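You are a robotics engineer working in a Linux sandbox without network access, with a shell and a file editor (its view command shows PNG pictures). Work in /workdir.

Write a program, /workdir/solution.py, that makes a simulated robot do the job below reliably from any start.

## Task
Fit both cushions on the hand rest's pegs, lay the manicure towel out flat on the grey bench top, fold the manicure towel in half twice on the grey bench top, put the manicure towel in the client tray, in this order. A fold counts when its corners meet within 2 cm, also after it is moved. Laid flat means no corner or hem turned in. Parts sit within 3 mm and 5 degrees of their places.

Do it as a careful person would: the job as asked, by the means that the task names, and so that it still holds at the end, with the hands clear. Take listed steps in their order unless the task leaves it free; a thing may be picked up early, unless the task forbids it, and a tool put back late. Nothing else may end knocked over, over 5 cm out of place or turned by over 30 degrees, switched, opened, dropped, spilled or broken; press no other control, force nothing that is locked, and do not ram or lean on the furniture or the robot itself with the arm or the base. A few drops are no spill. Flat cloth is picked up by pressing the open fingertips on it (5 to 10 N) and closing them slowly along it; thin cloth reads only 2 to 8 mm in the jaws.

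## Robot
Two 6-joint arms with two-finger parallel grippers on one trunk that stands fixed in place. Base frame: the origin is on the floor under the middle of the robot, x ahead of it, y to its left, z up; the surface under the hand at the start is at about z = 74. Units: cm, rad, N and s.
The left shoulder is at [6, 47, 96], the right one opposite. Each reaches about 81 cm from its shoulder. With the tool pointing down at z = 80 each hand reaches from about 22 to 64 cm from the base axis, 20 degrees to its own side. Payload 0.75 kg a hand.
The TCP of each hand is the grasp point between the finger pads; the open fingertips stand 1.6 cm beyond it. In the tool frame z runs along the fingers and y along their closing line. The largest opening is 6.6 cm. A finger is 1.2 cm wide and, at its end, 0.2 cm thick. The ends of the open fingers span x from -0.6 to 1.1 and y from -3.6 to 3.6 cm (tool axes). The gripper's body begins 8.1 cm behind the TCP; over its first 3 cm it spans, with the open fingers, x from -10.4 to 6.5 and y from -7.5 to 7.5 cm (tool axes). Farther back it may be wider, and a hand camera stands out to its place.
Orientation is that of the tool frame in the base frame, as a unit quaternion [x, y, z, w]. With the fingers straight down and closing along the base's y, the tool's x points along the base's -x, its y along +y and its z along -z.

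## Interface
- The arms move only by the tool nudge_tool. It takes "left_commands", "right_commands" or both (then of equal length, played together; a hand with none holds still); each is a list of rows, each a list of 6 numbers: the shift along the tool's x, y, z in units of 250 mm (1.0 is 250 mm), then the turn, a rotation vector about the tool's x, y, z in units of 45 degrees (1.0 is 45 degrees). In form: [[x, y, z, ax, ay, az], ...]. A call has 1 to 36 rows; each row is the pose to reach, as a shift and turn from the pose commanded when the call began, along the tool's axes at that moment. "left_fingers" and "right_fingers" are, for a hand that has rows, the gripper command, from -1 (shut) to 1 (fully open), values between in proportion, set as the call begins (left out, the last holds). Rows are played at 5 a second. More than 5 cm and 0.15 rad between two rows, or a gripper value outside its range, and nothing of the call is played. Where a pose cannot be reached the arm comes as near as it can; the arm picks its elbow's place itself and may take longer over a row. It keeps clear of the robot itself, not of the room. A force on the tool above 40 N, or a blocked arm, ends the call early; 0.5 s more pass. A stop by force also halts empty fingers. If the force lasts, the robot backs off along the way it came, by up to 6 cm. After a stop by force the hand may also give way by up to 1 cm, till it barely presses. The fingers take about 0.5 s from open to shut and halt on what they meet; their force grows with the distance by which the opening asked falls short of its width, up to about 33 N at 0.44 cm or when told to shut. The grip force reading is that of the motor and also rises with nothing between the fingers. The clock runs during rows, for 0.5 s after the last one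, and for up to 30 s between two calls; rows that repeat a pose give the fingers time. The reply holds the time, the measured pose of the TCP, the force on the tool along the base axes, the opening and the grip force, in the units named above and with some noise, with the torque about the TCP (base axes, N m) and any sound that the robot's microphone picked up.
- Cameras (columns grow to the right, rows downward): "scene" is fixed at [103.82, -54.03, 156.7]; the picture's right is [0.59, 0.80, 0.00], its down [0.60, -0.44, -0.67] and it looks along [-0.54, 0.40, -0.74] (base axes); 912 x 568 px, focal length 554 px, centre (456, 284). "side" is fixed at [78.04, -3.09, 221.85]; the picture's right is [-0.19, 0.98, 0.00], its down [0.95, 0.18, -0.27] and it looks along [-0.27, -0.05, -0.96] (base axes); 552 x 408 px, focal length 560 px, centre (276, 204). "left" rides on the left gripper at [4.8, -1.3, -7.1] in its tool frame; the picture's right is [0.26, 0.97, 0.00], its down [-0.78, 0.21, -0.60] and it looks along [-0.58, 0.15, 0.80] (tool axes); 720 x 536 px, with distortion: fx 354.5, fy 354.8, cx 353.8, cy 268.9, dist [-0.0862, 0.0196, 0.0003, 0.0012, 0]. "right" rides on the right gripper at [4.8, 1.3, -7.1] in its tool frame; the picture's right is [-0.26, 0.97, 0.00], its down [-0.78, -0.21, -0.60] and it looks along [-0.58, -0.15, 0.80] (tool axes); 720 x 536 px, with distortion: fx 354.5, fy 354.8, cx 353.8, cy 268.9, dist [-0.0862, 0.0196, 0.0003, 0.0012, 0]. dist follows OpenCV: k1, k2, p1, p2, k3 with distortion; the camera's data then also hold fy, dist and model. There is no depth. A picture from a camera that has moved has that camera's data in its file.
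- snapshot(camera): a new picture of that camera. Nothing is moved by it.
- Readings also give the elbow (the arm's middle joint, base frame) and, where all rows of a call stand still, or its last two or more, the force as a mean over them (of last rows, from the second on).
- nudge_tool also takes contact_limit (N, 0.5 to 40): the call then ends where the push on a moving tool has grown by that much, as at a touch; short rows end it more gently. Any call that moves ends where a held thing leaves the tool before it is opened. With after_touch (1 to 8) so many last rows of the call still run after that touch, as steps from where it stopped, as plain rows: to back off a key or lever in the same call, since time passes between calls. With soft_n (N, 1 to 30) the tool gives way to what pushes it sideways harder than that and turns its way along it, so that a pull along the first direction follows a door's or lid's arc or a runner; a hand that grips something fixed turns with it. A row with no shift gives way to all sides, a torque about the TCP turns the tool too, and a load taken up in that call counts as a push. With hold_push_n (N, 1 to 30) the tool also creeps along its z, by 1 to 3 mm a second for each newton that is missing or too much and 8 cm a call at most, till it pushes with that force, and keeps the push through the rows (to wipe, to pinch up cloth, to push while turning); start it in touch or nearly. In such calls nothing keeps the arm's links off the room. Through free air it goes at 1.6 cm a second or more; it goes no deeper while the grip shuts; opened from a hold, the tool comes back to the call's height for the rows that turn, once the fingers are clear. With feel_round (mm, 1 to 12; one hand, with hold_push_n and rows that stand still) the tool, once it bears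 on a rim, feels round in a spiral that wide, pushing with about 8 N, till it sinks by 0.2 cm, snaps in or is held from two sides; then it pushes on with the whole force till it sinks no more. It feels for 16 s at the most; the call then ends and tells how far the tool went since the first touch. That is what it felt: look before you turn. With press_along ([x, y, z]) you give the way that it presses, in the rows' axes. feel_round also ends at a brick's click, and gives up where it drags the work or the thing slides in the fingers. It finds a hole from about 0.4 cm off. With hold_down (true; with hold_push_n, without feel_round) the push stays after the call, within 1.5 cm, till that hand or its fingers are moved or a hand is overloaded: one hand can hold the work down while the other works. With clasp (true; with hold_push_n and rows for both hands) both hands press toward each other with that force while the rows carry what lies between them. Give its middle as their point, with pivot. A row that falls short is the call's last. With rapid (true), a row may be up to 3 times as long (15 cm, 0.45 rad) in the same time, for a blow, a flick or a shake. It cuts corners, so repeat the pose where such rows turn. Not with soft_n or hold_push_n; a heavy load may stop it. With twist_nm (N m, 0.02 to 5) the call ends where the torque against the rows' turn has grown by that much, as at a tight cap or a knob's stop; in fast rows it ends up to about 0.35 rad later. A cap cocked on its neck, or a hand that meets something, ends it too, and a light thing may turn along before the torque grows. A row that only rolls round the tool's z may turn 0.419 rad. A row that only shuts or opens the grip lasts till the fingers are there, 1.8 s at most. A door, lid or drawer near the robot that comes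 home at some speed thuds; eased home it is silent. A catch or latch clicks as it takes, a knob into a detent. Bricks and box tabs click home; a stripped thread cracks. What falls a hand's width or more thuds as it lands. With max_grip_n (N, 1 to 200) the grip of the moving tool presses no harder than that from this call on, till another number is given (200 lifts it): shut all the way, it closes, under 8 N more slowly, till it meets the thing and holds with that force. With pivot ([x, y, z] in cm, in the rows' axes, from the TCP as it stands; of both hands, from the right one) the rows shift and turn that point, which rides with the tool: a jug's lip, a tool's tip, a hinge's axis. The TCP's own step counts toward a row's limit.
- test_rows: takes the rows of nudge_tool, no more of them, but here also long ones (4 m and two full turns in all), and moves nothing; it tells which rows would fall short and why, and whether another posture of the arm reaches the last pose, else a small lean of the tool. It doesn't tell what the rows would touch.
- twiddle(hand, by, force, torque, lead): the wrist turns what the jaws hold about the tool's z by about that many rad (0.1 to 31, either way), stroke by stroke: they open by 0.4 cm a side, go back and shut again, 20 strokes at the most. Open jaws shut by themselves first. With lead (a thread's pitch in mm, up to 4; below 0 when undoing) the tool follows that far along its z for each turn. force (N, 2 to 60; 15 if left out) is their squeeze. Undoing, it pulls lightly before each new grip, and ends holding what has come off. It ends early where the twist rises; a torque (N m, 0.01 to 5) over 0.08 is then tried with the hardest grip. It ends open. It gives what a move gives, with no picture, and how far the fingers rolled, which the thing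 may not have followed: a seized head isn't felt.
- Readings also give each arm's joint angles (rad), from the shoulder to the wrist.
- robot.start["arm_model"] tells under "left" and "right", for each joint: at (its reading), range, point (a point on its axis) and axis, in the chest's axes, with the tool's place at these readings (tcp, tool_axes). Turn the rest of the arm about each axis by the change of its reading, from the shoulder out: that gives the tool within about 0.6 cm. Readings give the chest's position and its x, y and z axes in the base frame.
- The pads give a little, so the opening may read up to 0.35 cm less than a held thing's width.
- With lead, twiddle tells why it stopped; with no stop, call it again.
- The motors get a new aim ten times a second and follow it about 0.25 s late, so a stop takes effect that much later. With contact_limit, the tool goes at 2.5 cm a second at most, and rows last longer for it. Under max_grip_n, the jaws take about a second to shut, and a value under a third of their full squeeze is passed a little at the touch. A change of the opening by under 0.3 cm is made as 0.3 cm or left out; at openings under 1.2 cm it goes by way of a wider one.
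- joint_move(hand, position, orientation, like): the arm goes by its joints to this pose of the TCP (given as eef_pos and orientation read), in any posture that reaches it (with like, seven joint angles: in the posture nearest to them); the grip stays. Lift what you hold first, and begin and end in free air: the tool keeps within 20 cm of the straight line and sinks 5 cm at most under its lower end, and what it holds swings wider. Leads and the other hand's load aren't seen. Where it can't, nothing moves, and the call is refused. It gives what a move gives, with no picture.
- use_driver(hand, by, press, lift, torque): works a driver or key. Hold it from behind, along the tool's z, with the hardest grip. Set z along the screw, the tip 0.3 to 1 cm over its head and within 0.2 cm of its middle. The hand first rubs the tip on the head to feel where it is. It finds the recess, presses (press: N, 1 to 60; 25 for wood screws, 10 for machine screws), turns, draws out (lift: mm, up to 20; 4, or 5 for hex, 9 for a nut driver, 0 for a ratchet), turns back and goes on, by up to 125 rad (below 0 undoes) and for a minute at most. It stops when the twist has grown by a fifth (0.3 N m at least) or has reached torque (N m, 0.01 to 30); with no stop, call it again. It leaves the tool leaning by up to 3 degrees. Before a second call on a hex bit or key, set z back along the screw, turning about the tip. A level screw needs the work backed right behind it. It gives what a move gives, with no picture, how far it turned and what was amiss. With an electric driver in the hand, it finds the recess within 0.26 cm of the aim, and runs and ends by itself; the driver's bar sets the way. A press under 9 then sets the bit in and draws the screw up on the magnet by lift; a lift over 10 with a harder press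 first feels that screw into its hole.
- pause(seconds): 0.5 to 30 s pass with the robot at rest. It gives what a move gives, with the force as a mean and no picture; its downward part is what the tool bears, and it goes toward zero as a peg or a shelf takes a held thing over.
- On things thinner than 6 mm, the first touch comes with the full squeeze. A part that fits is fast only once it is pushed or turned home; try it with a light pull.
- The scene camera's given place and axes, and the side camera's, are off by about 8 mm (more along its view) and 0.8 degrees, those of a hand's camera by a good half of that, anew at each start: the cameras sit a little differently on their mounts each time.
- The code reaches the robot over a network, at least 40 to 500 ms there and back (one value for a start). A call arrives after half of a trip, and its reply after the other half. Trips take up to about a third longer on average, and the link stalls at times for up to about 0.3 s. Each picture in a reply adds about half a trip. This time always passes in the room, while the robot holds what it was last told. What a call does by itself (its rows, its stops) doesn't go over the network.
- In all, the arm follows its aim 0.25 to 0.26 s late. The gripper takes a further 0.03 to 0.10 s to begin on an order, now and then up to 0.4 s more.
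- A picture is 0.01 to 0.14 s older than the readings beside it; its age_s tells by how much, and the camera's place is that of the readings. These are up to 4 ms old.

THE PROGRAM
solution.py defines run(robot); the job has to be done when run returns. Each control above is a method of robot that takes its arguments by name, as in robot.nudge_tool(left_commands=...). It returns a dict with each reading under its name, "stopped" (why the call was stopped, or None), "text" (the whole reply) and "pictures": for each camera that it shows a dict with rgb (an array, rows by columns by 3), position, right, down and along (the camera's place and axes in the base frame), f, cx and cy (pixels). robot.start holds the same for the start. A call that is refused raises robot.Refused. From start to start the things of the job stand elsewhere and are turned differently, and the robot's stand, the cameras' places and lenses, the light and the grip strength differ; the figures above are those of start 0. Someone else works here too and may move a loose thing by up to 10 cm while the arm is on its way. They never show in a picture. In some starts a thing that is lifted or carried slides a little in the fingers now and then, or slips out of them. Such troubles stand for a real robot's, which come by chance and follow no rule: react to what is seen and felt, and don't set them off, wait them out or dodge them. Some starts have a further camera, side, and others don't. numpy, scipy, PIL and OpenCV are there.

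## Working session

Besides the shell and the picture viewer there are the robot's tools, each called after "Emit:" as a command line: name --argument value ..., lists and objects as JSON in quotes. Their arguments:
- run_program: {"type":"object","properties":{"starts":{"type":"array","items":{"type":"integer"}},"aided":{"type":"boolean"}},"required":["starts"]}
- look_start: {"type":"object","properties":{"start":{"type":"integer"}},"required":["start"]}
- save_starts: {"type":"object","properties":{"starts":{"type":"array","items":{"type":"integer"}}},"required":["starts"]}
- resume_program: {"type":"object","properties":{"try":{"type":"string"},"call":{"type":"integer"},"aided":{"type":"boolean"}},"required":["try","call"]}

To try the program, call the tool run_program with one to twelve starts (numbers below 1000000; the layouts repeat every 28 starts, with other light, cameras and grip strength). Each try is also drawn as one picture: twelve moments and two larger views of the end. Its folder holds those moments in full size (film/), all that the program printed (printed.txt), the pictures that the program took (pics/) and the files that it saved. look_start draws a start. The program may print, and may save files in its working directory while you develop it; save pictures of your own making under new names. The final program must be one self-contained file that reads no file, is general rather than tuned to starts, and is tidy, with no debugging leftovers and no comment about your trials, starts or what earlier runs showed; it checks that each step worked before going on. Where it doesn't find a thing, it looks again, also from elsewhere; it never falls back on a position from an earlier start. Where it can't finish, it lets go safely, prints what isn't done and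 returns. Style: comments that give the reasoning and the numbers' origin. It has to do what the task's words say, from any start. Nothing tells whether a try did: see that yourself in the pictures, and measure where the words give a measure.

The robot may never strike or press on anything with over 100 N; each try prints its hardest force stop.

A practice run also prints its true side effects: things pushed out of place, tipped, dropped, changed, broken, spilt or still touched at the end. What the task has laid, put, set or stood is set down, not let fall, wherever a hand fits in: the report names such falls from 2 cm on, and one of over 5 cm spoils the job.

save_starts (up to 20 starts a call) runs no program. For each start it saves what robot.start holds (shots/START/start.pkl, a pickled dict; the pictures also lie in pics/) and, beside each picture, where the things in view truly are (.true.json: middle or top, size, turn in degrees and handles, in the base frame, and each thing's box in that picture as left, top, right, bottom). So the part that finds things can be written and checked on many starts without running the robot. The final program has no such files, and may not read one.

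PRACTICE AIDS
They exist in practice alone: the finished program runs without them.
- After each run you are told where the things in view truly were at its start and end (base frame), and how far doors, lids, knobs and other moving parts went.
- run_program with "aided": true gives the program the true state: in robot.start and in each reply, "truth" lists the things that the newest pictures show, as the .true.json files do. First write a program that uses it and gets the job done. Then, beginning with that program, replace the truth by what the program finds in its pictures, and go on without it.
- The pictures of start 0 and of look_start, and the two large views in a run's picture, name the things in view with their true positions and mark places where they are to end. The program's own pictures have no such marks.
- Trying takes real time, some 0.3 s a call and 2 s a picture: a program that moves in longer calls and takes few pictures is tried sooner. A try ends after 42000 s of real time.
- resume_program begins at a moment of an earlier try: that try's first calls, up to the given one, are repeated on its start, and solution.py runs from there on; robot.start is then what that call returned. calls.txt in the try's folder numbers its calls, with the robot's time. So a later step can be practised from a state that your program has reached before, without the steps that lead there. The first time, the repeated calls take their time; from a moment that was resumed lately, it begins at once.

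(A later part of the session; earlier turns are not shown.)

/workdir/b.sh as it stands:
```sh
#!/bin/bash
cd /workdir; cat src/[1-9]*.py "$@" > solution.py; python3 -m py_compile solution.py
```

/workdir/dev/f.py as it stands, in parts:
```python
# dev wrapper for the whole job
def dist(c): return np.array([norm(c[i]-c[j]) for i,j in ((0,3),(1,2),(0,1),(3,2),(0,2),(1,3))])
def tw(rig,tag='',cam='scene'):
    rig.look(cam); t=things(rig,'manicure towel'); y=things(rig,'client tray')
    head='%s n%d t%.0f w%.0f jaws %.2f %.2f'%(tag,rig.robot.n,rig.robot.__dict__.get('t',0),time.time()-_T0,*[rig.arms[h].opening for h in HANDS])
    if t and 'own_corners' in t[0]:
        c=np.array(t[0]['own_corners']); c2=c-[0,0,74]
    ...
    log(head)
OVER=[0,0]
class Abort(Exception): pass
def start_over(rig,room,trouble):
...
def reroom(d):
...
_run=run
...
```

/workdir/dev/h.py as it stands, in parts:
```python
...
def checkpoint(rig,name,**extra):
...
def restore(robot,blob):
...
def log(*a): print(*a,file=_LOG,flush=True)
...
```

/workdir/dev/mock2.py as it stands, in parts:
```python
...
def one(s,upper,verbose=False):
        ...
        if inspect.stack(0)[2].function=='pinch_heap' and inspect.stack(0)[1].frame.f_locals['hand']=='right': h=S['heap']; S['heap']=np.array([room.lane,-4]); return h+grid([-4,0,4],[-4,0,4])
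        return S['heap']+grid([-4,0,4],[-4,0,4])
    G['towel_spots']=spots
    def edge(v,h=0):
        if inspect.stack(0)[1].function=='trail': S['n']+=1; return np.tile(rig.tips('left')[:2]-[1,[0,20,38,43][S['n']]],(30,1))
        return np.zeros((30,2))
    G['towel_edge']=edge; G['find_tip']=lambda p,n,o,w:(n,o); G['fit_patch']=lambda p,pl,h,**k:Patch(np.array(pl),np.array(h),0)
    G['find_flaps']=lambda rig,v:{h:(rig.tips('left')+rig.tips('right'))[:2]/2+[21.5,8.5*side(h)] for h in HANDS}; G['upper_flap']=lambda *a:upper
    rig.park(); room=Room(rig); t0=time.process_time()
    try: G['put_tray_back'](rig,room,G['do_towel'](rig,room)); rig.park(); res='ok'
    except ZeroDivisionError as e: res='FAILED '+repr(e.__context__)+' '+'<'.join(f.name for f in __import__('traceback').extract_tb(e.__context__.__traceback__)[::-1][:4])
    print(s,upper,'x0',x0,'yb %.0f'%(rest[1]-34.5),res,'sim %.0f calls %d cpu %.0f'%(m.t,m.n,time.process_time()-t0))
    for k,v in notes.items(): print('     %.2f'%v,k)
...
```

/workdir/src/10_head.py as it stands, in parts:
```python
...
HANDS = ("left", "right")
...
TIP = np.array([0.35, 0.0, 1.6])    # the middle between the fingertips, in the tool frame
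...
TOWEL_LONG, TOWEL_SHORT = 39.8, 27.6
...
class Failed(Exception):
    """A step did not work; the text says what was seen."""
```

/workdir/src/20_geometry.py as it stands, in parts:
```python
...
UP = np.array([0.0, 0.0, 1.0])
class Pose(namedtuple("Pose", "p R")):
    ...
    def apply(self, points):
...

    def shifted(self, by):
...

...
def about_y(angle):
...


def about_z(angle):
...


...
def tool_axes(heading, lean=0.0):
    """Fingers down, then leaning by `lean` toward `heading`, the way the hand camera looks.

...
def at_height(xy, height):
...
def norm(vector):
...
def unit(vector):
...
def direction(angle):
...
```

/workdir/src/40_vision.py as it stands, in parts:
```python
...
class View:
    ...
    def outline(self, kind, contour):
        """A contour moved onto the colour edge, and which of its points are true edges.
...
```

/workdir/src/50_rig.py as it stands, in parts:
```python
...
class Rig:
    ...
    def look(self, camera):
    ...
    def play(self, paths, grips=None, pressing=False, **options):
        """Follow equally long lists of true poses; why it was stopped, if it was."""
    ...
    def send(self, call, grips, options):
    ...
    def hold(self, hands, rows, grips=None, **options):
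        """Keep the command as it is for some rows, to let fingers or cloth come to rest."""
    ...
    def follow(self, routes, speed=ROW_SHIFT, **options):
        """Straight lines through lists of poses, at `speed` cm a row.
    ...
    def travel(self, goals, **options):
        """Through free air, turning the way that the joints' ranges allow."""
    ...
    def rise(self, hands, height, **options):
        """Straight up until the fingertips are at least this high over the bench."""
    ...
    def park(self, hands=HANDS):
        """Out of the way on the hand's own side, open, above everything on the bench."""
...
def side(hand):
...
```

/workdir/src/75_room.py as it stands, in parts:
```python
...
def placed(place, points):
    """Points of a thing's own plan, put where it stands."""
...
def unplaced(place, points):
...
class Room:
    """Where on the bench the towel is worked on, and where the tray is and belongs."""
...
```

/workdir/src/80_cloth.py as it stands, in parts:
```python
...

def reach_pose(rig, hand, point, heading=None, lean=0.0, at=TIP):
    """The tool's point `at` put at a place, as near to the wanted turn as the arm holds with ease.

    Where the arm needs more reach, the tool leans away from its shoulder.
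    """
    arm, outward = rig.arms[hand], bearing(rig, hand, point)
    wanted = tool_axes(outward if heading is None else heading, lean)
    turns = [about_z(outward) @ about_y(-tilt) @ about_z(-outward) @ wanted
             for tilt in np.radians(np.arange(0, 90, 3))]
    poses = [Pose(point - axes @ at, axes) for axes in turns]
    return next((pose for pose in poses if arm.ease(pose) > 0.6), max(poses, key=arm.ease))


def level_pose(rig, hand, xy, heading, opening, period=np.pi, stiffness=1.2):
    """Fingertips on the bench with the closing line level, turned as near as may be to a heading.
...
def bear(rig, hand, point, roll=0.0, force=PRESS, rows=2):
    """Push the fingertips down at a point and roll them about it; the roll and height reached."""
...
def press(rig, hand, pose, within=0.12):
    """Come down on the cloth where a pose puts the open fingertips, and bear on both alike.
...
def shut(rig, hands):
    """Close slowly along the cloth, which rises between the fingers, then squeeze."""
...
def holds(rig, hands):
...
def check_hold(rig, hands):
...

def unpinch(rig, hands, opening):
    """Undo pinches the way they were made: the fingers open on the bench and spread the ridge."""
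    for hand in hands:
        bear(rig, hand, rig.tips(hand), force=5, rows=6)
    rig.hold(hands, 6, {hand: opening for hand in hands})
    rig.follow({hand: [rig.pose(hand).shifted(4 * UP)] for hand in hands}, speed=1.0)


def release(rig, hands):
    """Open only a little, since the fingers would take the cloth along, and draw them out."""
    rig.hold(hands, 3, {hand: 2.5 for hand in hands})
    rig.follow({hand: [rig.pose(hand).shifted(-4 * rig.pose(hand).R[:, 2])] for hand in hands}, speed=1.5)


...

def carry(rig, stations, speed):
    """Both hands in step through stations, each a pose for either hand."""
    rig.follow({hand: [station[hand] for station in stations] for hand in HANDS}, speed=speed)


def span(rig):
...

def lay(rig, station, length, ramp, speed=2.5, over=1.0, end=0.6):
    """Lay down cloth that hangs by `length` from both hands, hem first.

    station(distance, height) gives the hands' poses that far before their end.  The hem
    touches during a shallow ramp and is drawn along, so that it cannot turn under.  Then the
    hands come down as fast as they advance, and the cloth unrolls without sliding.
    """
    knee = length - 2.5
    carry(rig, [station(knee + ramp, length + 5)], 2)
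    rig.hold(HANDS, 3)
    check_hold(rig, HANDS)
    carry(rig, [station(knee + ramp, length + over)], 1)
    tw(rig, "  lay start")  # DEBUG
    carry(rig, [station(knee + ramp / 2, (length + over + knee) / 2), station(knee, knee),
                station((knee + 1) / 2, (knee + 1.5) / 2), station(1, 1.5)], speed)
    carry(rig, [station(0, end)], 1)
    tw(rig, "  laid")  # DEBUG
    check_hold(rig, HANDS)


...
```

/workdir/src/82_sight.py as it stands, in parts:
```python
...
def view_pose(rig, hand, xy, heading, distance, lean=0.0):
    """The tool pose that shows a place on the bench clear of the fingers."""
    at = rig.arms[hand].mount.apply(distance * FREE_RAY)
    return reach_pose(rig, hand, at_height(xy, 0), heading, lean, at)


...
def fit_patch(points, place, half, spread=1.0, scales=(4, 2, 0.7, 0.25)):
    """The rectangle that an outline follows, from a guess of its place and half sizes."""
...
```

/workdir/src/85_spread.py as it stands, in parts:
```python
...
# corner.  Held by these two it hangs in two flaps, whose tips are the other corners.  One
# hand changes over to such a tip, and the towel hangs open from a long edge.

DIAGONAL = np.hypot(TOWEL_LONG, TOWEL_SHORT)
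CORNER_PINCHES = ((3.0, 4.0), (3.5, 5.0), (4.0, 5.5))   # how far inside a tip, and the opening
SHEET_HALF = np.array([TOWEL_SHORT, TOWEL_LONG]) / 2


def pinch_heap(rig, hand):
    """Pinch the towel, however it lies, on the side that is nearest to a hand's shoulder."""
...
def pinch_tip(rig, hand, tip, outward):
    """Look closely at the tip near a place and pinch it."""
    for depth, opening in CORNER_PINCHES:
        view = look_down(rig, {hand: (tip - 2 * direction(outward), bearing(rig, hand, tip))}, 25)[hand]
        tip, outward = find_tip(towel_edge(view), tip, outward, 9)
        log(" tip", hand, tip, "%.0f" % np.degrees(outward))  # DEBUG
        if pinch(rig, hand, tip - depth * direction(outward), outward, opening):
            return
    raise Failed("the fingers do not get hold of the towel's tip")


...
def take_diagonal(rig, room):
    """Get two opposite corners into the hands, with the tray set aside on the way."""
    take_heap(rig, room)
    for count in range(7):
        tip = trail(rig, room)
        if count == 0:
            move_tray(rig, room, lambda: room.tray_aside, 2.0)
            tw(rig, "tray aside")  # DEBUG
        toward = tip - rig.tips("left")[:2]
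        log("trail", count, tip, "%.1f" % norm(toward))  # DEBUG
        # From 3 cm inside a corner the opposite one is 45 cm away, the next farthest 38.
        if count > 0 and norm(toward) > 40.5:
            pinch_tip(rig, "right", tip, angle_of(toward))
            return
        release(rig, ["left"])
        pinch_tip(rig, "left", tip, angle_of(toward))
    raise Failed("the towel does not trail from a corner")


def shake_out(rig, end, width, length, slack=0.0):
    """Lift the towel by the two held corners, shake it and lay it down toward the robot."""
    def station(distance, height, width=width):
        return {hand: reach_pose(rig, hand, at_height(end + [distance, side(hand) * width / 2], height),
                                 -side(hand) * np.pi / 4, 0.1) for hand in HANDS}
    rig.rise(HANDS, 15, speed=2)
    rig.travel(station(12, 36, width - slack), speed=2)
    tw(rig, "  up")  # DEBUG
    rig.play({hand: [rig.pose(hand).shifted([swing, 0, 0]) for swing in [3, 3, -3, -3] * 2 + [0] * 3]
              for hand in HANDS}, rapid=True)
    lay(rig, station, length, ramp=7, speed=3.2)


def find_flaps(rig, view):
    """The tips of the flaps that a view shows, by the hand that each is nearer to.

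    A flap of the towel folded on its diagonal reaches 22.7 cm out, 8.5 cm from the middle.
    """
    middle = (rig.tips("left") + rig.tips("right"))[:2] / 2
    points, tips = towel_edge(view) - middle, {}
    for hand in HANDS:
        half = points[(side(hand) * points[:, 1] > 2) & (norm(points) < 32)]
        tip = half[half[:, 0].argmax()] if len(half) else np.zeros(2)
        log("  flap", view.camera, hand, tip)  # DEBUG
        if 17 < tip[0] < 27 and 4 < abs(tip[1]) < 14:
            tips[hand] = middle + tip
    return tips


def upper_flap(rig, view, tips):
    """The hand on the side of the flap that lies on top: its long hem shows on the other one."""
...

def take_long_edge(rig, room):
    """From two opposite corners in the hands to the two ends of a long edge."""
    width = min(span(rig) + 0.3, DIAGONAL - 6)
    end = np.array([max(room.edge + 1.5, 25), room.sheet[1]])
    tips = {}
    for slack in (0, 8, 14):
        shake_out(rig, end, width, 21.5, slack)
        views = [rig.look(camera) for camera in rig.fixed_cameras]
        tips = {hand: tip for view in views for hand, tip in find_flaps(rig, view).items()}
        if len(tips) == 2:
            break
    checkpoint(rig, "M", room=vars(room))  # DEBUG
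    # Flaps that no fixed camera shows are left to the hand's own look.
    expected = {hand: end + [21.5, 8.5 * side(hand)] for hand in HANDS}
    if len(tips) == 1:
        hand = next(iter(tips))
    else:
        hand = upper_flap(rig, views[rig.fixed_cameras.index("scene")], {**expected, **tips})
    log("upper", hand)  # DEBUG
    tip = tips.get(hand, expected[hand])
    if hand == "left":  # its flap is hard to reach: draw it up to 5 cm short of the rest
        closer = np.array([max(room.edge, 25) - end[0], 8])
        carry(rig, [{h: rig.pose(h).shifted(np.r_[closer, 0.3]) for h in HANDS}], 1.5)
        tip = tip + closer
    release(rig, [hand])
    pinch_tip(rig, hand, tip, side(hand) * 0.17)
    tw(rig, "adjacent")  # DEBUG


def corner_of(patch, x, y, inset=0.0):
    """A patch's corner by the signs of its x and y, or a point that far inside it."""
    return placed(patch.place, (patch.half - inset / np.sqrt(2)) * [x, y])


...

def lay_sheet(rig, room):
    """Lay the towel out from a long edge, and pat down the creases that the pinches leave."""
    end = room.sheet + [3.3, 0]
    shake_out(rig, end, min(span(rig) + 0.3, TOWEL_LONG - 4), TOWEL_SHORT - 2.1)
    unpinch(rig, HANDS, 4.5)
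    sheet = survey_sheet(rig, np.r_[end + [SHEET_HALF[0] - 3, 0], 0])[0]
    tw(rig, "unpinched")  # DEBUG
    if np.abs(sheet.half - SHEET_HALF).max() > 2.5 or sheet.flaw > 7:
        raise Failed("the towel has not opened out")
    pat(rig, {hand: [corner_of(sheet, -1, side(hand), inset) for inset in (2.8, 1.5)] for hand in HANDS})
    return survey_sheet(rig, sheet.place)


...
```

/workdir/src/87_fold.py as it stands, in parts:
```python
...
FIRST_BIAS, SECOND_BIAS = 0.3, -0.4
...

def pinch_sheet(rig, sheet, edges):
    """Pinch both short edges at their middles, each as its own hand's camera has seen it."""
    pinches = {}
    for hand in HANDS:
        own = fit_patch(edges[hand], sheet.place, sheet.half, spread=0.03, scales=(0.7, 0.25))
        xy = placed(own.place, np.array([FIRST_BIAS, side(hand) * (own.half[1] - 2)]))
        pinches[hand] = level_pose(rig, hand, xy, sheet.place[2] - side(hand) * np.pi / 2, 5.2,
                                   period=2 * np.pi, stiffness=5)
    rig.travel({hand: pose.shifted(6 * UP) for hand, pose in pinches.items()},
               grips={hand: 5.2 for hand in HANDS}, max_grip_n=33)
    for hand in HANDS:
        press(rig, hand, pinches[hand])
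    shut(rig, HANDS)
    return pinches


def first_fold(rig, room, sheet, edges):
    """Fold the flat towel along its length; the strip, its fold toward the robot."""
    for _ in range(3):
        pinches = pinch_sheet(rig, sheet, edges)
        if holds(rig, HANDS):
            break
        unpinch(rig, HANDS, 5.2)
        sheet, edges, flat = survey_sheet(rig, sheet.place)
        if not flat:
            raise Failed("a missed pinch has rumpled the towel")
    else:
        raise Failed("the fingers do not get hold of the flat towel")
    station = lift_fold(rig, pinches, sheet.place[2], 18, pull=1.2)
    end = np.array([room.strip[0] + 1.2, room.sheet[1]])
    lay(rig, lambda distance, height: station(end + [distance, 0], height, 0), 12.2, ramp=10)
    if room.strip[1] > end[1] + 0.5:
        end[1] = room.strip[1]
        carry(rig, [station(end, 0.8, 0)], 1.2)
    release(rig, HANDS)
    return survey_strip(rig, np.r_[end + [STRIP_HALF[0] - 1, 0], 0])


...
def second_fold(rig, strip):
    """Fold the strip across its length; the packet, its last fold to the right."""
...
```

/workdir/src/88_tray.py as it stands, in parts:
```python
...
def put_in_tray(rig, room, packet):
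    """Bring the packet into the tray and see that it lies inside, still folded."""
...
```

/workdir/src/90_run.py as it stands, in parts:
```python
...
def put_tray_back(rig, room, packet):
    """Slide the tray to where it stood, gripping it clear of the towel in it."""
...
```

```bash
cd /workdir; mkdir -p old/src_071; cp src/*.py old/src_071/; python3 - <<'P'
import re
def sub(f,a,b,n=1):
    s=open(f).read(); assert s.count(a)>=1,(f,a); open(f,'w').write(s.replace(a,b) if n==0 else s.replace(a,b,n))
c='src/80_cloth.py'
sub(c,'''def reach_pose(rig, hand, point, heading=None, lean=0.0, at=TIP):''','''def reach_pose(rig, hand, point, wanted=None, at=TIP):''')
sub(c,'''    wanted = tool_axes(outward if heading is None else heading, lean)
''','''    wanted = tool_axes(outward) if wanted is None else wanted
''')
sub('src/82_sight.py','reach_pose(rig, hand, at_height(xy, 0), heading, lean, at)','reach_pose(rig, hand, at_height(xy, 0), tool_axes(heading, lean), at)')
s=open(c).read()
a=s.index('def unpinch'); b=s.index('def release')
s=s[:a]+'''def unpinch(rig, hands, opening, stroke=0.0):
    """Undo pinches the way they were made: the fingers open on the bench and spread the ridge.

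    Meanwhile they may stroke toward the robot, still pressing.
    """
    for hand in hands:
        bear(rig, hand, rig.tips(hand), force=5, rows=6)
    shifts = np.outer(np.minimum(np.arange(1, 8) / 6, 1), [-stroke, 0, 0])
    rig.send({hand + "_commands": np.c_[shifts @ rig.pose(hand).R / 25, 0 * shifts].tolist()
              for hand in hands}, {hand: opening for hand in hands}, {})
    rig.follow({hand: [rig.pose(hand).shifted(4 * UP)] for hand in hands}, speed=1.0)


'''+s[b:]
a=s.index('def pat'); b=s.index('def carry')
s=s[:a]+s[b:]
a=s.index('def lay(')
s=s[:a]+'''def stretch(rig):
    """Draw the right hand away from the left one until the cloth between them pulls back."""
    for _ in range(4):
        before, way = span(rig), unit(rig.tips("right") - rig.tips("left"))
        rig.hold(["right"], 6, hold_push_n=2, press_along=(way @ rig.pose("right").R).tolist())
        log("  stretch %.1f -> %.1f" % (before, span(rig)), rig.arms["right"].force, [rig.arms[h].opening for h in HANDS])  # DEBUG
        check_hold(rig, HANDS)
        if span(rig) < before + 1.2:    # through free air it creeps by 2 cm or more
            break


def shake(rig):
    """Two quick swings, which throw open what has only caught on other cloth."""
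    rig.play({hand: [rig.pose(hand).shifted([swing, 0, 0]) for swing in [3, 3, -3, -3] * 2 + [0] * 3]
              for hand in HANDS}, rapid=True)


'''+s[a:]
open(c,'w').write(s)

f='src/85_spread.py'
s=open(f).read()
s=s.replace('''# hand changes over to such a tip, and the towel hangs open from a long edge.
''','''# hand changes over to such a tip, and the towel hangs open from a long edge.  Corners that
# were pinched like that come down twisted, but those that hung free lie flat; so the towel is
# laid with these toward the robot, taken up neatly along their hem, and laid once more.
''')
s=s.replace("((3.0, 4.0), (3.5, 5.0), (4.0, 5.5))","((3.5, 5.0), (3.0, 4.2), (4.0, 5.5))")
s=s.replace("tip - 2 * direction(outward), bearing","tip - 4 * direction(outward), bearing")
s=s.replace('''        # From 3 cm inside a corner the opposite one is 45 cm away, the next farthest 38.
        if count > 0 and norm(toward) > 40.5:
''','''        # From 3.5 cm inside a corner the opposite one is 45 cm away and the next farthest 38,
        # but the bend round the fingers may take up 8 cm.  The second tip is mostly a corner.
        if count > 0 and norm(toward) > (40.5 if count == 1 else 35):
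''')
a=s.index('def shake_out'); b=s.index('def find_flaps')
s=s[:a]+'''def shake_out(rig, end, way, length, slack, short=0.0):
    """Lift the towel by the two held corners, shake it and lay it down, going `way` along x.

    It is shaken `slack` cm less than taut; the hands stop `short` before and over their end.
    """
    def station(distance, height, width):
        middle = at_height(end - [way * max(distance, short), 0], max(height, short))
        return {hand: reach_pose(rig, hand, middle + [0, side(hand) * width / 2, 0],
                                 tool_axes(-side(hand) * np.pi / 4, 0.1)) for hand in HANDS}
    rig.rise(HANDS, 15, speed=2)
    rig.travel(station(12, 36, span(rig) - 1), speed=2)
    stretch(rig)
    width = span(rig) - 0.7
    carry(rig, [station(12, 36, width - slack)], 2)
    tw(rig, "  up")  # DEBUG
    shake(rig)
    lay(rig, lambda distance, height: station(distance, height, width), length, ramp=7, speed=3.2)


'''+s[b:]
s=s.replace('''    A flap of the towel folded on its diagonal reaches 22.7 cm out, 8.5 cm from the middle.
''','''    A flap of the towel folded on its diagonal reaches 22.7 cm out, 8.5 cm from the middle;
    pleats along the diagonal can take a third of that.
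''')
s=s.replace("17 < tip[0] < 27 and 4 < abs(tip[1]) < 14","12 < tip[0] < 27 and 3.5 < abs(tip[1]) < 14")
a=s.index('def take_long_edge'); b=s.index('def corner_of')
s=s[:a]+'''def take_long_edge(rig, room):
    """From two opposite corners in the hands to the two ends of a long edge."""
    end = np.array([max(room.edge + 1.5, 25), room.sheet[1]])
    for slack in (0, 12):
        shake_out(rig, end, -1, 21.5, slack)
        views = {camera: rig.look(camera) for camera in rig.fixed_cameras}
        tips = {hand: tip for view in views.values() for hand, tip in find_flaps(rig, view).items()}
        if len(tips) == 2:
            break
    checkpoint(rig, "M", room=vars(room))  # DEBUG
    change_over(rig, room, end, views, tips)


def change_over(rig, room, end, views, tips):
    # Flaps that no fixed camera shows are left to the hand's own look.
    expected = {hand: tips.get(hand, end + [20, 8 * side(hand)]) for hand in HANDS}
    hand = next(iter(tips)) if len(tips) == 1 else upper_flap(rig, views["scene"], expected)
    log("upper", hand)  # DEBUG
    tip = expected[hand]
    if hand == "left":  # its flap is hard to reach: draw it up to 5 cm short of the rest
        closer = np.array([max(room.edge, 25) - end[0], 8])
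        carry(rig, [{h: rig.pose(h).shifted(np.r_[closer, 0.3]) for h in HANDS}], 1.5)
        tip = tip + closer
    release(rig, [hand])
    pinch_tip(rig, hand, tip, side(hand) * 0.17)
    tw(rig, "adjacent")  # DEBUG


'''+s[b:]
a=s.index('def lay_sheet')
s=s[:a]+'''def near_end(place, edges):
    """The towel's place by its third next to the robot alone, and that part of the outlines."""
    edges = {hand: edge[unplaced(place, edge)[:, 0] < -SHEET_HALF[0] / 3] for hand, edge in edges.items()}
    return fit_patch(np.concatenate(list(edges.values())), place, SHEET_HALF, spread=0.03), edges


def pinch_sheet(rig, sheet, edges, line):
    """Pinch both short edges `line` cm beyond their middles, each as its own hand has seen it."""
    pinches = {}
    for hand in HANDS:
        own = fit_patch(edges[hand], sheet.place, sheet.half, spread=0.03, scales=(0.7, 0.25))
        xy = placed(own.place, np.array([line, side(hand) * (own.half[1] - 2)]))
        pinches[hand] = level_pose(rig, hand, xy, sheet.place[2] - side(hand) * np.pi / 2, EDGE_OPENING,
                                   period=2 * np.pi, stiffness=5)
    rig.travel({hand: pose.shifted(6 * UP) for hand, pose in pinches.items()},
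               grips={hand: EDGE_OPENING for hand in HANDS}, max_grip_n=33)
    for hand in HANDS:
        press(rig, hand, pinches[hand])
    shut(rig, HANDS)
    return pinches


def lay_away(rig, room):
    """From the ends of a long edge, lay the other one down near the robot; the towel's place."""
    hem = np.array([max(room.edge + 2.5, 27), room.sheet[1]])
    # Stopping short keeps the left gripper's body over the cushions.
    shake_out(rig, hem + [25.5, 0], 1, 25.5, 0, short=5)
    release(rig, HANDS)
    return np.r_[hem + [SHEET_HALF[0], 0], 0]


def lay_sheet(rig, room, sheet, edges):
    """Take the towel up in a ridge along its near hem and lay it out flat; its place."""
    pinches = pinch_sheet(rig, sheet, edges, LIP + EDGE_OPENING / 2 - SHEET_HALF[0])
    tw(rig, "  pinched")  # DEBUG
    if not holds(rig, HANDS):
        unpinch(rig, HANDS, EDGE_OPENING)
        return sheet.place
    start = (rig.tips("left") + rig.tips("right"))[:2] / 2
    end = room.sheet + [LIP + 8.5, 0]
    width = norm(pinches["left"].apply(TIP) - pinches["right"].apply(TIP))

    def station(xy, height, tilt=0.0, yaw=0.0, pull=1.0):
        turn = about_z(yaw) @ about_y(tilt) @ about_z(-sheet.place[2])
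        across = (width + pull) / 2 * direction(yaw + np.pi / 2)
        return {hand: reach_pose(rig, hand, at_height(xy + side(hand) * across, height), turn @ pose.R)
                for hand, pose in pinches.items()}
    carry(rig, [station(start, 4, yaw=sheet.place[2], pull=0), station(start + [14, 0], 29)], 2)
    tw(rig, "  up")  # DEBUG
    shake(rig)
    # The fingers come down pointing toward the robot, so that the lip of cloth under them
    # lands that way too.  Then they tip over onto it and stroke the ridge out.
    lay(rig, lambda distance, height: station(end + [distance, 0], max(height, 2.2), 0.45 * (height < 9)),
        TOWEL_SHORT - LIP - EDGE_OPENING, ramp=5, speed=3.2)
    carry(rig, [station(end + [0.3, 0], 0.8, 0.45), station(end, 0.5, -0.08)], 1)
    tw(rig, "  down")  # DEBUG
    unpinch(rig, HANDS, 4.0, stroke=6.5)
    return np.r_[room.sheet + [SHEET_HALF[0], 0], 0]


def flatten(rig, room):
    """From the ends of a long edge in the hands to the flat towel's patch and outlines."""
    place = lay_away(rig, room)
    for _ in range(7):
        sheet, edges, flat = survey_sheet(rig, place)
        tw(rig, "sheet %s" % flat)  # DEBUG
        if flat:
            return sheet, edges
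        sheet, edges = near_end(place, edges)
        checkpoint(rig, "rough%d" % _, room=vars(room), sheet=tuple(sheet), edges=edges)  # DEBUG
        if sheet.flaw > 7:
            raise Failed("the towel has not opened out")
        if sheet.flaw < 1.5:
            place = lay_sheet(rig, room, sheet, edges)
        else:
            for hand in HANDS:
                pinch_tip(rig, hand, corner_of(sheet, -1, side(hand)), side(hand) * 0.75 * np.pi)
            place = lay_away(rig, room)
    raise Failed("a corner or hem stays turned in")


def spread(rig, room):
    """Lay the towel out flat; its patch and each hand's part of its outline."""
    take_diagonal(rig, room)
    checkpoint(rig, "diag", room=vars(room))  # DEBUG
    take_long_edge(rig, room)
    return flatten(rig, room)


'''
s=s.replace('''SHEET_HALF = np.array([TOWEL_SHORT, TOWEL_LONG]) / 2
''','''SHEET_HALF = np.array([TOWEL_SHORT, TOWEL_LONG]) / 2
EDGE_OPENING = 5.2      # for a pinch at an edge of the spread towel
LIP = 1.4               # the cloth left outside a pinch along the hem, for a fingertip to stand on
''')
open(f,'w').write(s)
f='src/87_fold.py'
s=open(f).read()
a=s.index('def pinch_sheet'); b=s.index('def first_fold')
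s=s[:a]+s[b:]
s=s.replace("pinch_sheet(rig, sheet, edges)","pinch_sheet(rig, sheet, edges, FIRST_BIAS)").replace("unpinch(rig, HANDS, 5.2)","unpinch(rig, HANDS, EDGE_OPENING)")
open(f,'w').write(s)
# mock: first survey not flat
m='dev/mock2.py'
sub(m,"    rig.park(); room=Room(rig)","""    ss=G['survey_sheet']; S['k']=0
    def survey_sheet(rig,place): r=ss(rig,place); S['k']+=1; return r[0],r[1],S['k']>1
    G['survey_sheet']=survey_sheet
    rig.park(); room=Room(rig)""")
P
grep -n "reach_pose(" src/*.py | grep -v "def " | cut -c1-170; python3 dev/mock2.py 0l 5 4l 14l 7l 1l
```

```text
src/80_cloth.py:193:        rig.travel({hand: reach_pose(rig, hand, at_height(spot, 12))})
src/80_cloth.py:194:        rig.move(hand, reach_pose(rig, hand, at_height(spot, 1.5)), speed=1.5)
src/82_sight.py:10:    return reach_pose(rig, hand, at_height(xy, 0), tool_axes(heading, lean), at)
src/85_spread.py:45:        rig.travel({"right": reach_pose(rig, "right", at_height((room.lane, 2), 12))}, speed=2.5)
src/85_spread.py:46:        rig.move("right", reach_pose(rig, "right", at_height((room.lane, 4), 1.5)), speed=1.5)
src/85_spread.py:69:    rig.travel({"left": reach_pose(rig, "left", start),
src/85_spread.py:75:    rig.move("left", *[reach_pose(rig, "left", point) for point in np.linspace(start, end, 8)[1:]],
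src/85_spread.py:112:        return {hand: reach_pose(rig, hand, middle + [0, side(hand) * width / 2, 0],
src/85_spread.py:239:        return {hand: reach_pose(rig, hand, at_height(xy + side(hand) * across, height), turn @ pose.R)
0 left x0 34 yb -10 ok sim 517 calls 262 cpu 2
     -0.02 ease left shake<shake_out<take_long_edge
     -0.05 ease right shake<shake_out<take_long_edge
     -0.51 jump left shake<lay_sheet<flatten
     -0.08 ease left shake<lay_sheet<flatten
     -0.61 jump right shake<lay_sheet<flatten
     -0.21 ease right shake<lay_sheet<flatten
     0.16 rest left lay<lay_sheet<flatten
     0.52 rest left lay_sheet<flatten
     0.66 rest left settle<press<pinch_sheet
     0.40 rest left press<pinch_sheet<first_fold
     0.39 rest left bear<press<pinch_sheet
     0.68 rest left shut<pinch_sheet<first_fold
     -0.01 ease right bear<press<pinch_strip
     0.63 hands pinch_strip<second_fold
     0.63 hands shut<pinch_strip<second_fold
     -0.01 hands lift_fold<second_fold
     0.37 hands lay<second_fold
     0.03 bench left lay<second_fold
     0.03 bench left release<second_fold
5 right x0 29 yb -10 ok sim 560 calls 274 cpu 2
     0.02 ease right shake<shake_out<lay_away
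     -0.01 ease left shake<lay_sheet<flatten
     -0.57 rest left lay<lay_sheet<flatten
     -0.89 rest left lay_sheet<flatten
     0.29 hands settle<press<pinch_strip
     0.54 hands press<pinch_strip<second_fold
     0.97 hands bear<press<pinch_strip
     0.87 hands pinch_strip<second_fold
     0.99 hands bear<relieve<pinch_strip
     0.87 hands shut<pinch_strip<second_fold
     0.25 hands lift_fold<second_fold
     0.95 hands lay<second_fold
4 left x0 29 yb -20 ok sim 554 calls 273 cpu 2
     -0.04 ease left shake<lay_sheet<flatten
     -0.44 rest left lay<lay_sheet<flatten
     0.08 rest left lay_sheet<flatten
     0.33 rest left settle<press<pinch_sheet
     0.04 rest left press<pinch_sheet<first_fold
     -0.23 rest left bear<press<pinch_sheet
     -0.02 ease left bear<press<pinch_sheet
     0.06 rest left shut<pinch_sheet<first_fold
     0.29 hands settle<press<pinch_strip
     0.54 hands press<pinch_strip<second_fold
     0.97 hands bear<press<pinch_strip
     0.87 hands pinch_strip<second_fold
     0.99 hands bear<relieve<pinch_strip
     0.87 hands shut<pinch_strip<second_fold
     0.25 hands lift_fold<second_fold
     0.94 hands lay<second_fold
14 left x0 14 yb -5 ok sim 494 calls 243 cpu 2
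     0.20 hands press<pinch_strip<second_fold
     0.37 hands bear<press<pinch_strip
     0.41 hands pinch_strip<second_fold
     0.41 hands bear<relieve<pinch_strip
     -0.08 hands lift_fold<second_fold
     0.69 hands lay<second_fold
7 left x0 19 yb -10 ok sim 548 calls 271 cpu 2
     0.54 rest left settle<press<pinch
     0.61 rest left press<pinch<pinch_tip
     -0.04 ease left shake<lay_sheet<flatten
     -1.08 rest left lay<lay_sheet<flatten
     -2.32 rest left lay_sheet<flatten
     0.92 hands settle<press<pinch_strip
     -0.15 hands press<pinch_strip<second_fold
     0.26 hands bear<press<pinch_strip
     0.30 hands pinch_strip<second_fold
     0.30 hands bear<relieve<pinch_strip
     0.16 hands lift_fold<second_fold
     0.22 hands lay<second_fold
     0.03 bench left lay<second_fold
     0.03 bench left release<second_fold
1 left x0 24 yb -15 ok sim 561 calls 277 cpu 2
     0.46 rest left bear<press<pinch
     -0.75 rest left lay<lay_sheet<flatten
     -0.45 rest left lay_sheet<flatten
     0.37 hands settle<press<pinch_strip
     0.74 hands press<pinch_strip<second_fold
     0.93 hands bear<press<pinch_strip
     0.89 hands pinch_strip<second_fold
     0.89 hands shut<pinch_strip<second_fold
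     0.29 hands lift_fold<second_fold
```

```bash
cd /workdir; python3 - <<'P'
def sub(f,a,b,n=1):
    s=open(f).read(); assert s.count(a)>=1,(f,a); open(f,'w').write(s.replace(a,b,n))
f='src/85_spread.py'
sub(f,"station(start + [14, 0], 29)","station(start + [7, 0], 28)")
sub(f,"""    # The fingers come down pointing toward the robot, so that the lip of cloth under them
    # lands that way too.  Then they tip over onto it and stroke the ridge out.
    lay(rig, lambda distance, height: station(end + [distance, 0], max(height, 2.2), 0.45 * (height < 9)),
        TOWEL_SHORT - LIP - EDGE_OPENING, ramp=5, speed=3.2)
    carry(rig, [station(end + [0.3, 0], 0.8, 0.45), station(end, 0.5, -0.08)], 1)
""","""    # The fingers land backing off by 1 cm and pointing toward the robot, so that the lip of
    # cloth under them lands that way too.  Then they tip over onto it and stroke the ridge out.
    lay(rig, lambda distance, height: station(end + [distance - 1, 0], max(height, 2), 0.2 * (height < 9)),
        TOWEL_SHORT - LIP - EDGE_OPENING, ramp=5, speed=3.2)
    carry(rig, [station(end - [0.3, 0], 0.9, 0.2), station(end, 0.5, -0.08)], 0.7)
""")
sub(f,"end = room.sheet + [LIP + 8.5, 0]","end = room.sheet + [LIP + 8, 0]")
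sub(f,"rig.travel(station(12, 36, span(rig) - 1), speed=2)","rig.travel(station(before, 36, span(rig) - 1), speed=2)")
sub(f,"carry(rig, [station(12, 36, width - slack)], 2)","carry(rig, [station(before, 36, width - slack)], 2)")
sub(f,"    rig.rise(HANDS, 15, speed=2)\n    rig.travel(station(before","    before = 14 + 6 * way    # some 8 cm out from the nearer end of the lay\n    rig.rise(HANDS, 15, speed=2)\n    rig.travel(station(before")
P
python3 dev/mock2.py 0l 5 4l 7l 1l | grep -v "second_fold"
cat > dev/g1.py <<'P'
@guarded
def run(robot):
    rig,extra=restore(robot,BLOB); room=reroom(extra['room']); OVER[1]=0
    end=np.array([max(room.edge + 1.5, 25), room.sheet[1]])
    views={c:rig.look(c) for c in rig.fixed_cameras}
    tips={hand: tip for view in views.values() for hand, tip in find_flaps(rig, view).items()}
    change_over(rig,room,end,views,tips)
    rest_of(rig,room)
P
cat > dev/rest.py <<'P'
def rest_of(rig,room,stage=0,x=None):
    if stage<1: x=flatten(rig,room); checkpoint(rig,"flat",room=vars(room),sheet=tuple(x[0]),edges=x[1])
    if stage<2: x=first_fold(rig,room,*x); checkpoint(rig,"strip",room=vars(room),strip=tuple(x))
    if stage<3: x=second_fold(rig,x); checkpoint(rig,"packet",room=vars(room),packet=tuple(x))
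    x=put_in_tray(rig,room,x); checkpoint(rig,"intray",room=vars(room),packet=tuple(x))
    put_tray_back(rig,room,x); rig.park(); tw(rig,'end')
P
```

```text
0 left x0 34 yb -10 ok sim 515 calls 262 cpu 2
     -0.09 ease left shake<lay_sheet<flatten
     0.66 rest left settle<press<pinch_sheet
     0.40 rest left press<pinch_sheet<first_fold
     0.39 rest left bear<press<pinch_sheet
     0.68 rest left shut<pinch_sheet<first_fold
     -0.01 ease right bear<press<pinch_strip
5 right x0 29 yb -10 ok sim 558 calls 274 cpu 2
     -0.00 ease left shake<lay_sheet<flatten
     0.29 hands settle<press<pinch_strip
     0.97 hands bear<press<pinch_strip
     0.99 hands bear<relieve<pinch_strip
4 left x0 29 yb -20 ok sim 552 calls 273 cpu 2
     0.33 rest left settle<press<pinch_sheet
     0.04 rest left press<pinch_sheet<first_fold
     -0.23 rest left bear<press<pinch_sheet
     -0.02 ease left bear<press<pinch_sheet
     0.06 rest left shut<pinch_sheet<first_fold
     0.29 hands settle<press<pinch_strip
     0.97 hands bear<press<pinch_strip
     0.99 hands bear<relieve<pinch_strip
7 left x0 19 yb -10 ok sim 546 calls 271 cpu 2
     0.54 rest left settle<press<pinch
     0.61 rest left press<pinch<pinch_tip
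     0.35 rest left lay_sheet<flatten
     0.92 hands settle<press<pinch_strip
     0.26 hands bear<press<pinch_strip
     0.30 hands bear<relieve<pinch_strip
1 left x0 24 yb -15 ok sim 560 calls 277 cpu 2
     0.46 rest left bear<press<pinch
     0.37 hands settle<press<pinch_strip
     0.93 hands bear<press<pinch_strip
```

```bash
cd /workdir; cat >> dev/f.py <<'P'
_ss=survey_sheet; _NS=[0]
def survey_sheet(rig,place):
    r=_ss(rig,place); _NS[0]+=1
    if _NS[0]>=4 and not r[2]:
        if r[0].flaw>3: raise Abort()
        log('FORCED flat'); return r[0],r[1],True
    return r
P
./b.sh dev/h.py dev/f.py
```

```text
(no output)
```

Emit:
run_program --starts '[0,4,7]' --aided true

```text
start 0: the program ran to its end; ended at 433 s after 262 calls; force stops 0; side effects: tw towel is still touched; picture: runs/072_start0/film.png
truly, at the start (base frame, cm): cushion middle [41.9, 29.2, 75.8], turned 138.0 degrees; cushion middle [49.0, 9.1, 75.8], turned -28.0 degrees; manicure towel middle [46.2, -9.8, 76.1], its own corners [[46.4, -2.0, 74.1], [36.1, -8.7, 74.1], [50.8, -13.9, 74.4], [48.3, -3.2, 77.5]], 23% lying open; grey bench top top [63.0, -10.0, 74.0], turned -90.0 degrees; tray top [50.3, -44.0, 74.4], turned -98.0 degrees; hand rest middle [59.0, 24.5, 77.1], turned -90.0 degrees; client tray middle [50.3, -44.0, 75.1], turned -98.0 degrees
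truly, at the end (base frame, cm): cushion middle [59.2, 28.9, 80.8], turned 89.0 degrees; cushion middle [59.1, 19.9, 80.8], turned -90.0 degrees; manicure towel middle [42.6, -6.3, 73.1], its own corners [[29.2, 5.3, 65.2], [59.0, 5.5, 74.1], [58.6, -20.9, 74.4], [32.3, -6.2, 67.8]], 58% lying open; grey bench top top [63.0, -10.0, 74.0], turned -90.0 degrees; tray top [52.1, -46.8, 74.4], turned -119.0 degrees; client tray middle [52.1, -46.8, 75.1], turned -119.0 degrees; hand rest middle [59.1, 24.4, 77.1], turned -90.0 degrees
Starting over with the towel: the towel's tip is not where it should be
EXC Abort()

start 4: the program ran to its end; ended at 650 s after 373 calls; force stops 0; side effects: none; picture: runs/072_start4/film.png
truly, at the start (base frame, cm): cushion middle [39.2, 32.7, 75.8], turned -143.0 degrees; cushion middle [41.7, 12.3, 75.8], turned -164.0 degrees; manicure towel middle [41.4, -17.4, 76.0], its own corners [[40.7, -9.9, 74.1], [31.1, -18.6, 75.7], [49.8, -22.1, 74.1], [42.2, -10.0, 77.0]], 24% lying open; grey bench top top [58.0, -20.0, 74.0], turned -90.0 degrees; tray top [48.9, -59.7, 74.4], turned -74.0 degrees; hand rest middle [54.0, 14.5, 77.1], turned -90.0 degrees
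truly, at the end (base frame, cm): cushion middle [54.0, 9.9, 80.8], turned 90.0 degrees; cushion middle [54.0, 18.9, 80.8], turned 90.0 degrees; manicure towel middle [45.6, -16.1, 74.7], its own corners [[37.9, -36.1, 74.8], [32.7, -1.6, 74.1], [45.6, 3.6, 74.1], [50.4, -34.0, 75.2]], 57% lying open; grey bench top top [58.0, -20.0, 74.0], turned -90.0 degrees; tray top [47.8, -54.9, 74.4], turned -115.0 degrees; hand rest middle [54.0, 14.5, 77.1], turned -90.0 degrees; client tray middle [47.8, -54.9, 75.1], turned -115.0 degrees
EXC Abort()

start 7: the program ran to its end; ended at 718 s after 463 calls; force stops 0; side effects: none; picture: runs/072_start7/film.png
truly, at the start (base frame, cm): cushion middle [32.0, 28.7, 75.8], turned -72.0 degrees; cushion middle [36.6, 6.5, 75.8], turned -4.0 degrees; manicure towel middle [37.4, -17.9, 76.1], its own corners [[38.6, -9.6, 74.1], [26.7, -15.4, 75.0], [45.4, -26.3, 74.1], [40.7, -11.5, 76.3]], 26% lying open; grey bench top top [48.0, -10.0, 74.0], turned -90.0 degrees; tray top [48.5, -47.3, 74.4], turned -93.0 degrees; hand rest middle [44.0, 24.5, 77.1], turned -90.0 degrees
truly, at the end (base frame, cm): cushion middle [43.9, 29.1, 80.8], turned -90.0 degrees; cushion middle [43.9, 20.1, 80.8], turned -90.0 degrees; manicure towel middle [36.3, -5.7, 74.3], its own corners [[43.3, 12.2, 74.1], [42.0, -22.1, 74.1], [43.9, -23.4, 74.9], [43.5, 11.8, 74.2]], 49% lying open; grey bench top top [48.0, -10.0, 74.0], turned -90.0 degrees; tray top [46.5, -46.0, 74.4], turned -118.0 degrees; hand rest middle [43.9, 24.6, 77.1], turned -90.0 degrees; client tray middle [46.5, -46.0, 75.1], turned -118.0 degrees
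   [188] left hand out of reach, approached as far as the arm can
   [189] left hand out of reach, approached as far as the arm can
   [190] left hand out of reach, approached as far as the arm can
   [193] left hand out of reach, approached as far as the arm can
   [381] left hand out of reach, approached as far as the arm can
   [381] right hand out of reach, approached as far as the arm can
   [435] left hand out of reach, approached as far as the arm can
   [436] left hand out of reach, approached as far as the arm can
   [437] left hand out of reach, approached as far as the arm can
   [438] left hand out of reach, approached as far as the arm can
   [439] left hand out of reach, approached as far as the arm can
   [440] left hand out of reach, approached as far as the arm can
   [441] left hand out of reach, approached as far as the arm can
   [442] left hand out of reach, approached as far as the arm can
   [443] left hand out of reach, approached as far as the arm can
   [444] left hand out of reach, approached as far as the arm can
   [454] left hand out of reach, approached as far as the arm can
Starting over with the towel: the first fold's corners do not meet
EXC Abort()
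```

```bash
cd /workdir; for s in 0 4; do R=runs/072_start$s; echo "#### $R"; cut -c1-190 $R/log.txt | sed -n '/checkpoint cush/,/^Traceback/p' | grep -v "^  press\|^  shut\|^tray\|route\|spotted\|wall\|slid\|lay start\|^hang"; done
```

```text
#### runs/072_start0
== checkpoint cush call 90
heap left [45. -3.]
trailed n110 t162 w495 jaws 0.29 6.59 | (42.0 40.7 0.1) (43.5 21.7 0.1) (45.0 8.1 0.3) (49.5 30.3 0.1) open 0.41 top 6.0
trail 0 [45.12  8.42] 30.7
 tip left [45.28  8.71] -87
trailed n148 t229 w903 jaws 0.29 6.56 | (43.7 1.1 0.7) (41.0 19.0 1.2) (47.5 38.4 3.3) (46.1 14.4 0.1) open 0.31 top 3.6
trail 1 [41.89  0.86] 38.3
 tip left [41.25  1.16] -123
trailed n169 t273 w1132 jaws 0.32 6.56 | (45.6 38.1 3.8) (41.3 15.0 3.4) (32.8 5.2 0.9) (44.7 27.1 0.1) open 0.31 top 4.3
trail 2 [33.64  5.5 ] 35.2
 tip right [33.82  5.18] -127
== checkpoint diag call 181
  stretch 31.4 -> 32.0 [9.2 7.4 6.9] [0.32, 0.29]
  up n186 t308 w1340 jaws 0.32 0.29 | (42.7 9.8 38.6) (44.4 -8.4 18.1) (40.7 -22.7 38.9) (43.6 6.5 19.3) open 0.18 top 39.4
  laid n194 t323 w1425 jaws 0.38 0.29 | (35.8 9.5 4.0) (52.5 -6.4 0.1) (33.0 -22.6 3.4) (47.8 7.5 0.1) open 0.42 top 4.0
  flap scene left [14.47  2.16]
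  flap scene right [16.15 -2.04]
  flap side left [14.44  2.11]
  flap side right [16.31 -2.11]
  stretch 30.4 -> 31.0 [11.3  8.2  8.4] [0.32, 0.29]
  up n201 t333 w1497 jaws 0.32 0.29 | (42.1 3.9 38.4) (46.2 -10.8 15.9) (40.4 -16.5 39.3) (43.4 3.8 19.3) open 0.16 top 39.9
  laid n209 t348 w1602 jaws 0.38 0.29 | (35.9 9.3 4.0) (52.5 -5.9 0.1) (33.1 -22.1 3.4) (48.2 7.3 0.1) open 0.42 top 4.0
  flap scene left [15.02  2.02]
  flap scene right [15.65 -2.15]
  flap side left [14.82  2.19]
  flap side right [15.75 -2.19]
== checkpoint M call 211
  hem left 0.075 0.980
  hem right 0.016 0.231
upper left
 tip left [50.45  2.66] -49
adjacent n227 t376 w1787 jaws 0.26 0.29 | (29.3 18.7 -9.3) (49.7 3.6 1.4) (31.5 -14.1 3.4) (44.7 16.3 0.1) open 0.4 top 3.9
  stretch 21.9 -> 22.3 [11.5 11.5  8.4] [0.19, 0.29]
  up n232 t385 w1851 jaws 0.19 0.29 | (36.4 3.9 3.2) (43.9 4.1 37.8) (39.2 -17.9 39.2) (40.5 -6.5 7.5) open 0.13 top 39.7
  laid n240 t398 w1948 jaws 0.19 0.29 | (30.6 2.3 -10.5) (58.5 3.9 6.4) (54.0 -18.1 6.8) (32.3 -8.3 -4.6) open 0.54 top 7.3
  patch [47.61  3.12] -5.9 [26.45 39.15] 805 [-13.03 -11.41  -0.24   1.59   2.98] flaw 12.80
sheet False n247 t406 w1970 jaws 6.56 6.59 | (31.0 3.7 -10.9) (60.6 4.5 0.1) (58.5 -21.0 0.1) (32.6 -7.5 -6.2) open 0.6 top 2.1
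  patch [53.97 -8.54] 23.3 [27.6 39.8] 218 [-2.83 -2.48 -0.33  1.29  1.53] flaw 2.51
== checkpoint rough0 call 247
 tip left [31.62  4.79] 150
OVER the towel's tip is not where it should be
over n262 t432 w2112 jaws 0.22 6.59 | (29.2 5.3 -8.8) (59.0 5.5 0.1) (58.6 -20.9 0.4) (32.3 -6.2 -6.2) open 0.58 top 2.2
Traceback (most recent call last):
#### runs/072_start4
== checkpoint cush call 101
heap right [ 36. -17.]
fetched n123 t189 w514 jaws 6.60 6.57 | (39.4 13.3 0.1) (33.9 3.6 1.0) (45.3 -6.9 0.1) (46.9 8.5 0.1) open 0.21 top 6.7
heap left [40.  9.]
trailed n143 t230 w787 jaws 0.63 6.57 | (33.6 43.0 0.1) (35.3 30.8 0.1) (45.8 19.0 0.1) (43.1 36.1 0.1) open 0.22 top 6.1
trail 0 [45.26 19.26] 20.9
 tip left [45.48 19.73] -53
trailed n180 t305 w1213 jaws 0.24 6.60 | (34.3 -1.6 0.1) (39.4 18.5 0.1) (42.5 38.8 3.2) (41.7 13.2 0.3) open 0.33 top 3.3 D 16.55 20.77 20.74 25.78 41.34 5.78
trail 1 [34.01 -1.47] 41.2
 tip right [33.81 -1.17] -81
== checkpoint diag call 191
  stretch 37.8 -> 38.5 [8.2 4.  1.7] [0.24, 0.21]
  up n196 t340 w1415 jaws 0.24 0.21 | (35.7 -35.5 38.6) (36.0 -11.3 19.3) (39.1 1.8 38.3) (35.5 -23.2 15.0) open 0.17 top 38.8
  laid n204 t355 w1509 jaws 0.24 0.21 | (28.0 -35.6 3.4) (41.8 -10.7 0.2) (31.6 1.7 3.1) (49.0 -21.7 0.1) open 0.44 top 3.6
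  flap scene left [13.76  2.14]
  flap scene right [19.13 -5.61]
  flap side left [13.53  2.01]
  flap side right [19.03 -6.09]
  stretch 37.6 -> 38.2 [-0.6  0.8 -0.4] [0.24, 0.21]
  up n211 t366 w1588 jaws 0.24 0.21 | (35.6 -29.3 38.8) (40.0 -9.7 14.8) (38.7 -3.6 39.1) (39.7 -24.4 12.1) open 0.15 top 39.1
  laid n219 t381 w1679 jaws 0.24 0.21 | (27.8 -35.3 3.4) (43.1 -10.3 0.4) (31.6 1.3 3.2) (49.1 -22.0 0.1) open 0.46 top 3.6
  flap scene left [14.2   2.02]
  flap scene right [19.42 -5.86]
  flap side left [14.01  2.02]
  flap side right [19.29 -6.44]
== checkpoint M call 221
upper right
 tip right [ 48.43 -21.85] -13
adjacent n238 t413 w1904 jaws 0.24 0.27 | (32.6 -36.4 2.7) (42.9 -10.4 0.4) (31.4 1.3 3.7) (48.0 -21.4 2.1) open 0.45 top 3.7
  stretch 28.5 -> 28.8 [8.7 7.3 4.2] [0.24, 0.27]
  up n243 t423 w1975 jaws 0.24 0.27 | (37.7 -35.8 14.4) (37.7 0.8 13.0) (37.3 -2.5 39.1) (37.4 -27.7 38.1) open 0.13 top 39.1
  laid n251 t437 w2077 jaws 0.24 0.27 | (34.7 -35.4 0.3) (31.5 3.1 0.1) (51.8 -2.6 7.5) (52.6 -27.4 7.0) open 0.65 top 7.5
  patch [ 38.16 -15.97] -5.0 [26.49 36.95] 983 [-5.68 -4.42 -0.14  3.    4.42] flaw 5.32
sheet False n258 t445 w2102 jaws 6.54 6.57 | (34.6 -35.5 0.3) (31.5 3.1 0.1) (55.9 -4.4 0.3) (54.4 -27.5 0.7) open 0.68 top 3.4
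  patch [ 45.51 -16.12] 3.3 [27.6  39.79] 348 [-3.23 -2.62 -0.24  0.8   1.17] flaw 2.94
== checkpoint rough0 call 258
 tip left [31.37  3.48] 127
 tip right [ 29.91 -34.05] -130
  stretch 31.5 -> 32.0 [4.9 3.2 4.9] [0.24, 0.27]
  up n287 t502 w2534 jaws 0.24 0.27 | (33.1 -33.5 37.9) (33.2 1.5 36.5) (37.8 3.2 15.8) (37.5 -32.0 14.7) open 0.18 top 38.2
  laid n295 t516 w2651 jaws 0.24 0.27 | (48.1 -33.4 6.5) (48.1 1.6 5.4) (35.5 4.0 0.2) (39.3 -33.4 1.9) open 0.59 top 6.8
  patch [ 42.76 -14.76] -0.5 [25.9  35.77] 998 [-4.76 -4.25 -0.54  0.62  1.27] flaw 4.69
sheet False n302 t524 w2675 jaws 6.54 6.57 | (49.7 -33.7 0.1) (51.9 3.7 1.7) (35.6 4.1 0.2) (39.2 -33.5 1.9) open 0.64 top 3.3
  patch [ 49.56 -14.84] 5.2 [27.6 39.8] 261 [-1.67 -0.97  0.08  1.81  1.85] flaw 1.82
== checkpoint rough1 call 302
 tip left [35.44  4.49] 119
 tip right [ 38.29 -32.57] -119
  stretch 30.1 -> 30.6 [8.9 5.3 3.8] [0.27, 0.21]
  up n331 t582 w3122 jaws 0.27 0.21 | (34.8 -30.5 15.5) (36.9 0.9 15.4) (33.5 1.7 34.4) (35.0 -32.9 37.1) open 0.2 top 37.3
  laid n339 t596 w3230 jaws 0.27 0.21 | (37.3 -35.9 1.0) (36.8 -0.3 0.1) (48.5 1.7 3.6) (49.9 -32.6 5.9) open 0.51 top 6.5
  patch [ 41.34 -16.64] 3.0 [25.9  35.42] 1129 [-11.37 -10.12  -0.46   0.91   1.78] flaw 11.25
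sheet False n346 t604 w3260 jaws 6.60 6.60 | (37.3 -35.9 1.0) (36.7 -0.3 0.1) (48.1 2.8 0.1) (50.3 -34.4 0.8) open 0.54 top 3.4
  patch [ 51.3  -16.17] -2.6 [27.6 39.8] 424 [-1.47 -1.14 -0.01  1.17  1.55] flaw 1.48
== checkpoint rough2 call 346
  patch [ 52.65 -16.05] 5.2 [27.6 39.8] 170 [-1.8  -1.19 -0.03  0.95  1.24] flaw 1.23
  patch [ 51.43 -16.38] -3.6 [27.6 39.8] 254 [-0.78 -0.62  0.03  0.29  0.53] flaw 0.68
  pinched n365 t636 w3452 jaws 0.00 0.24 | (40.4 -35.7 1.5) (35.6 -0.6 0.1) (47.3 3.2 0.1) (49.5 -34.6 1.4) open 0.53 top 3.4
  patch [ 40.09 -16.2 ] 8.6 [26.71 36.73] 964 [-6.82 -4.86 -0.1   0.86  0.94] flaw 6.62
Traceback (most recent call last):
```

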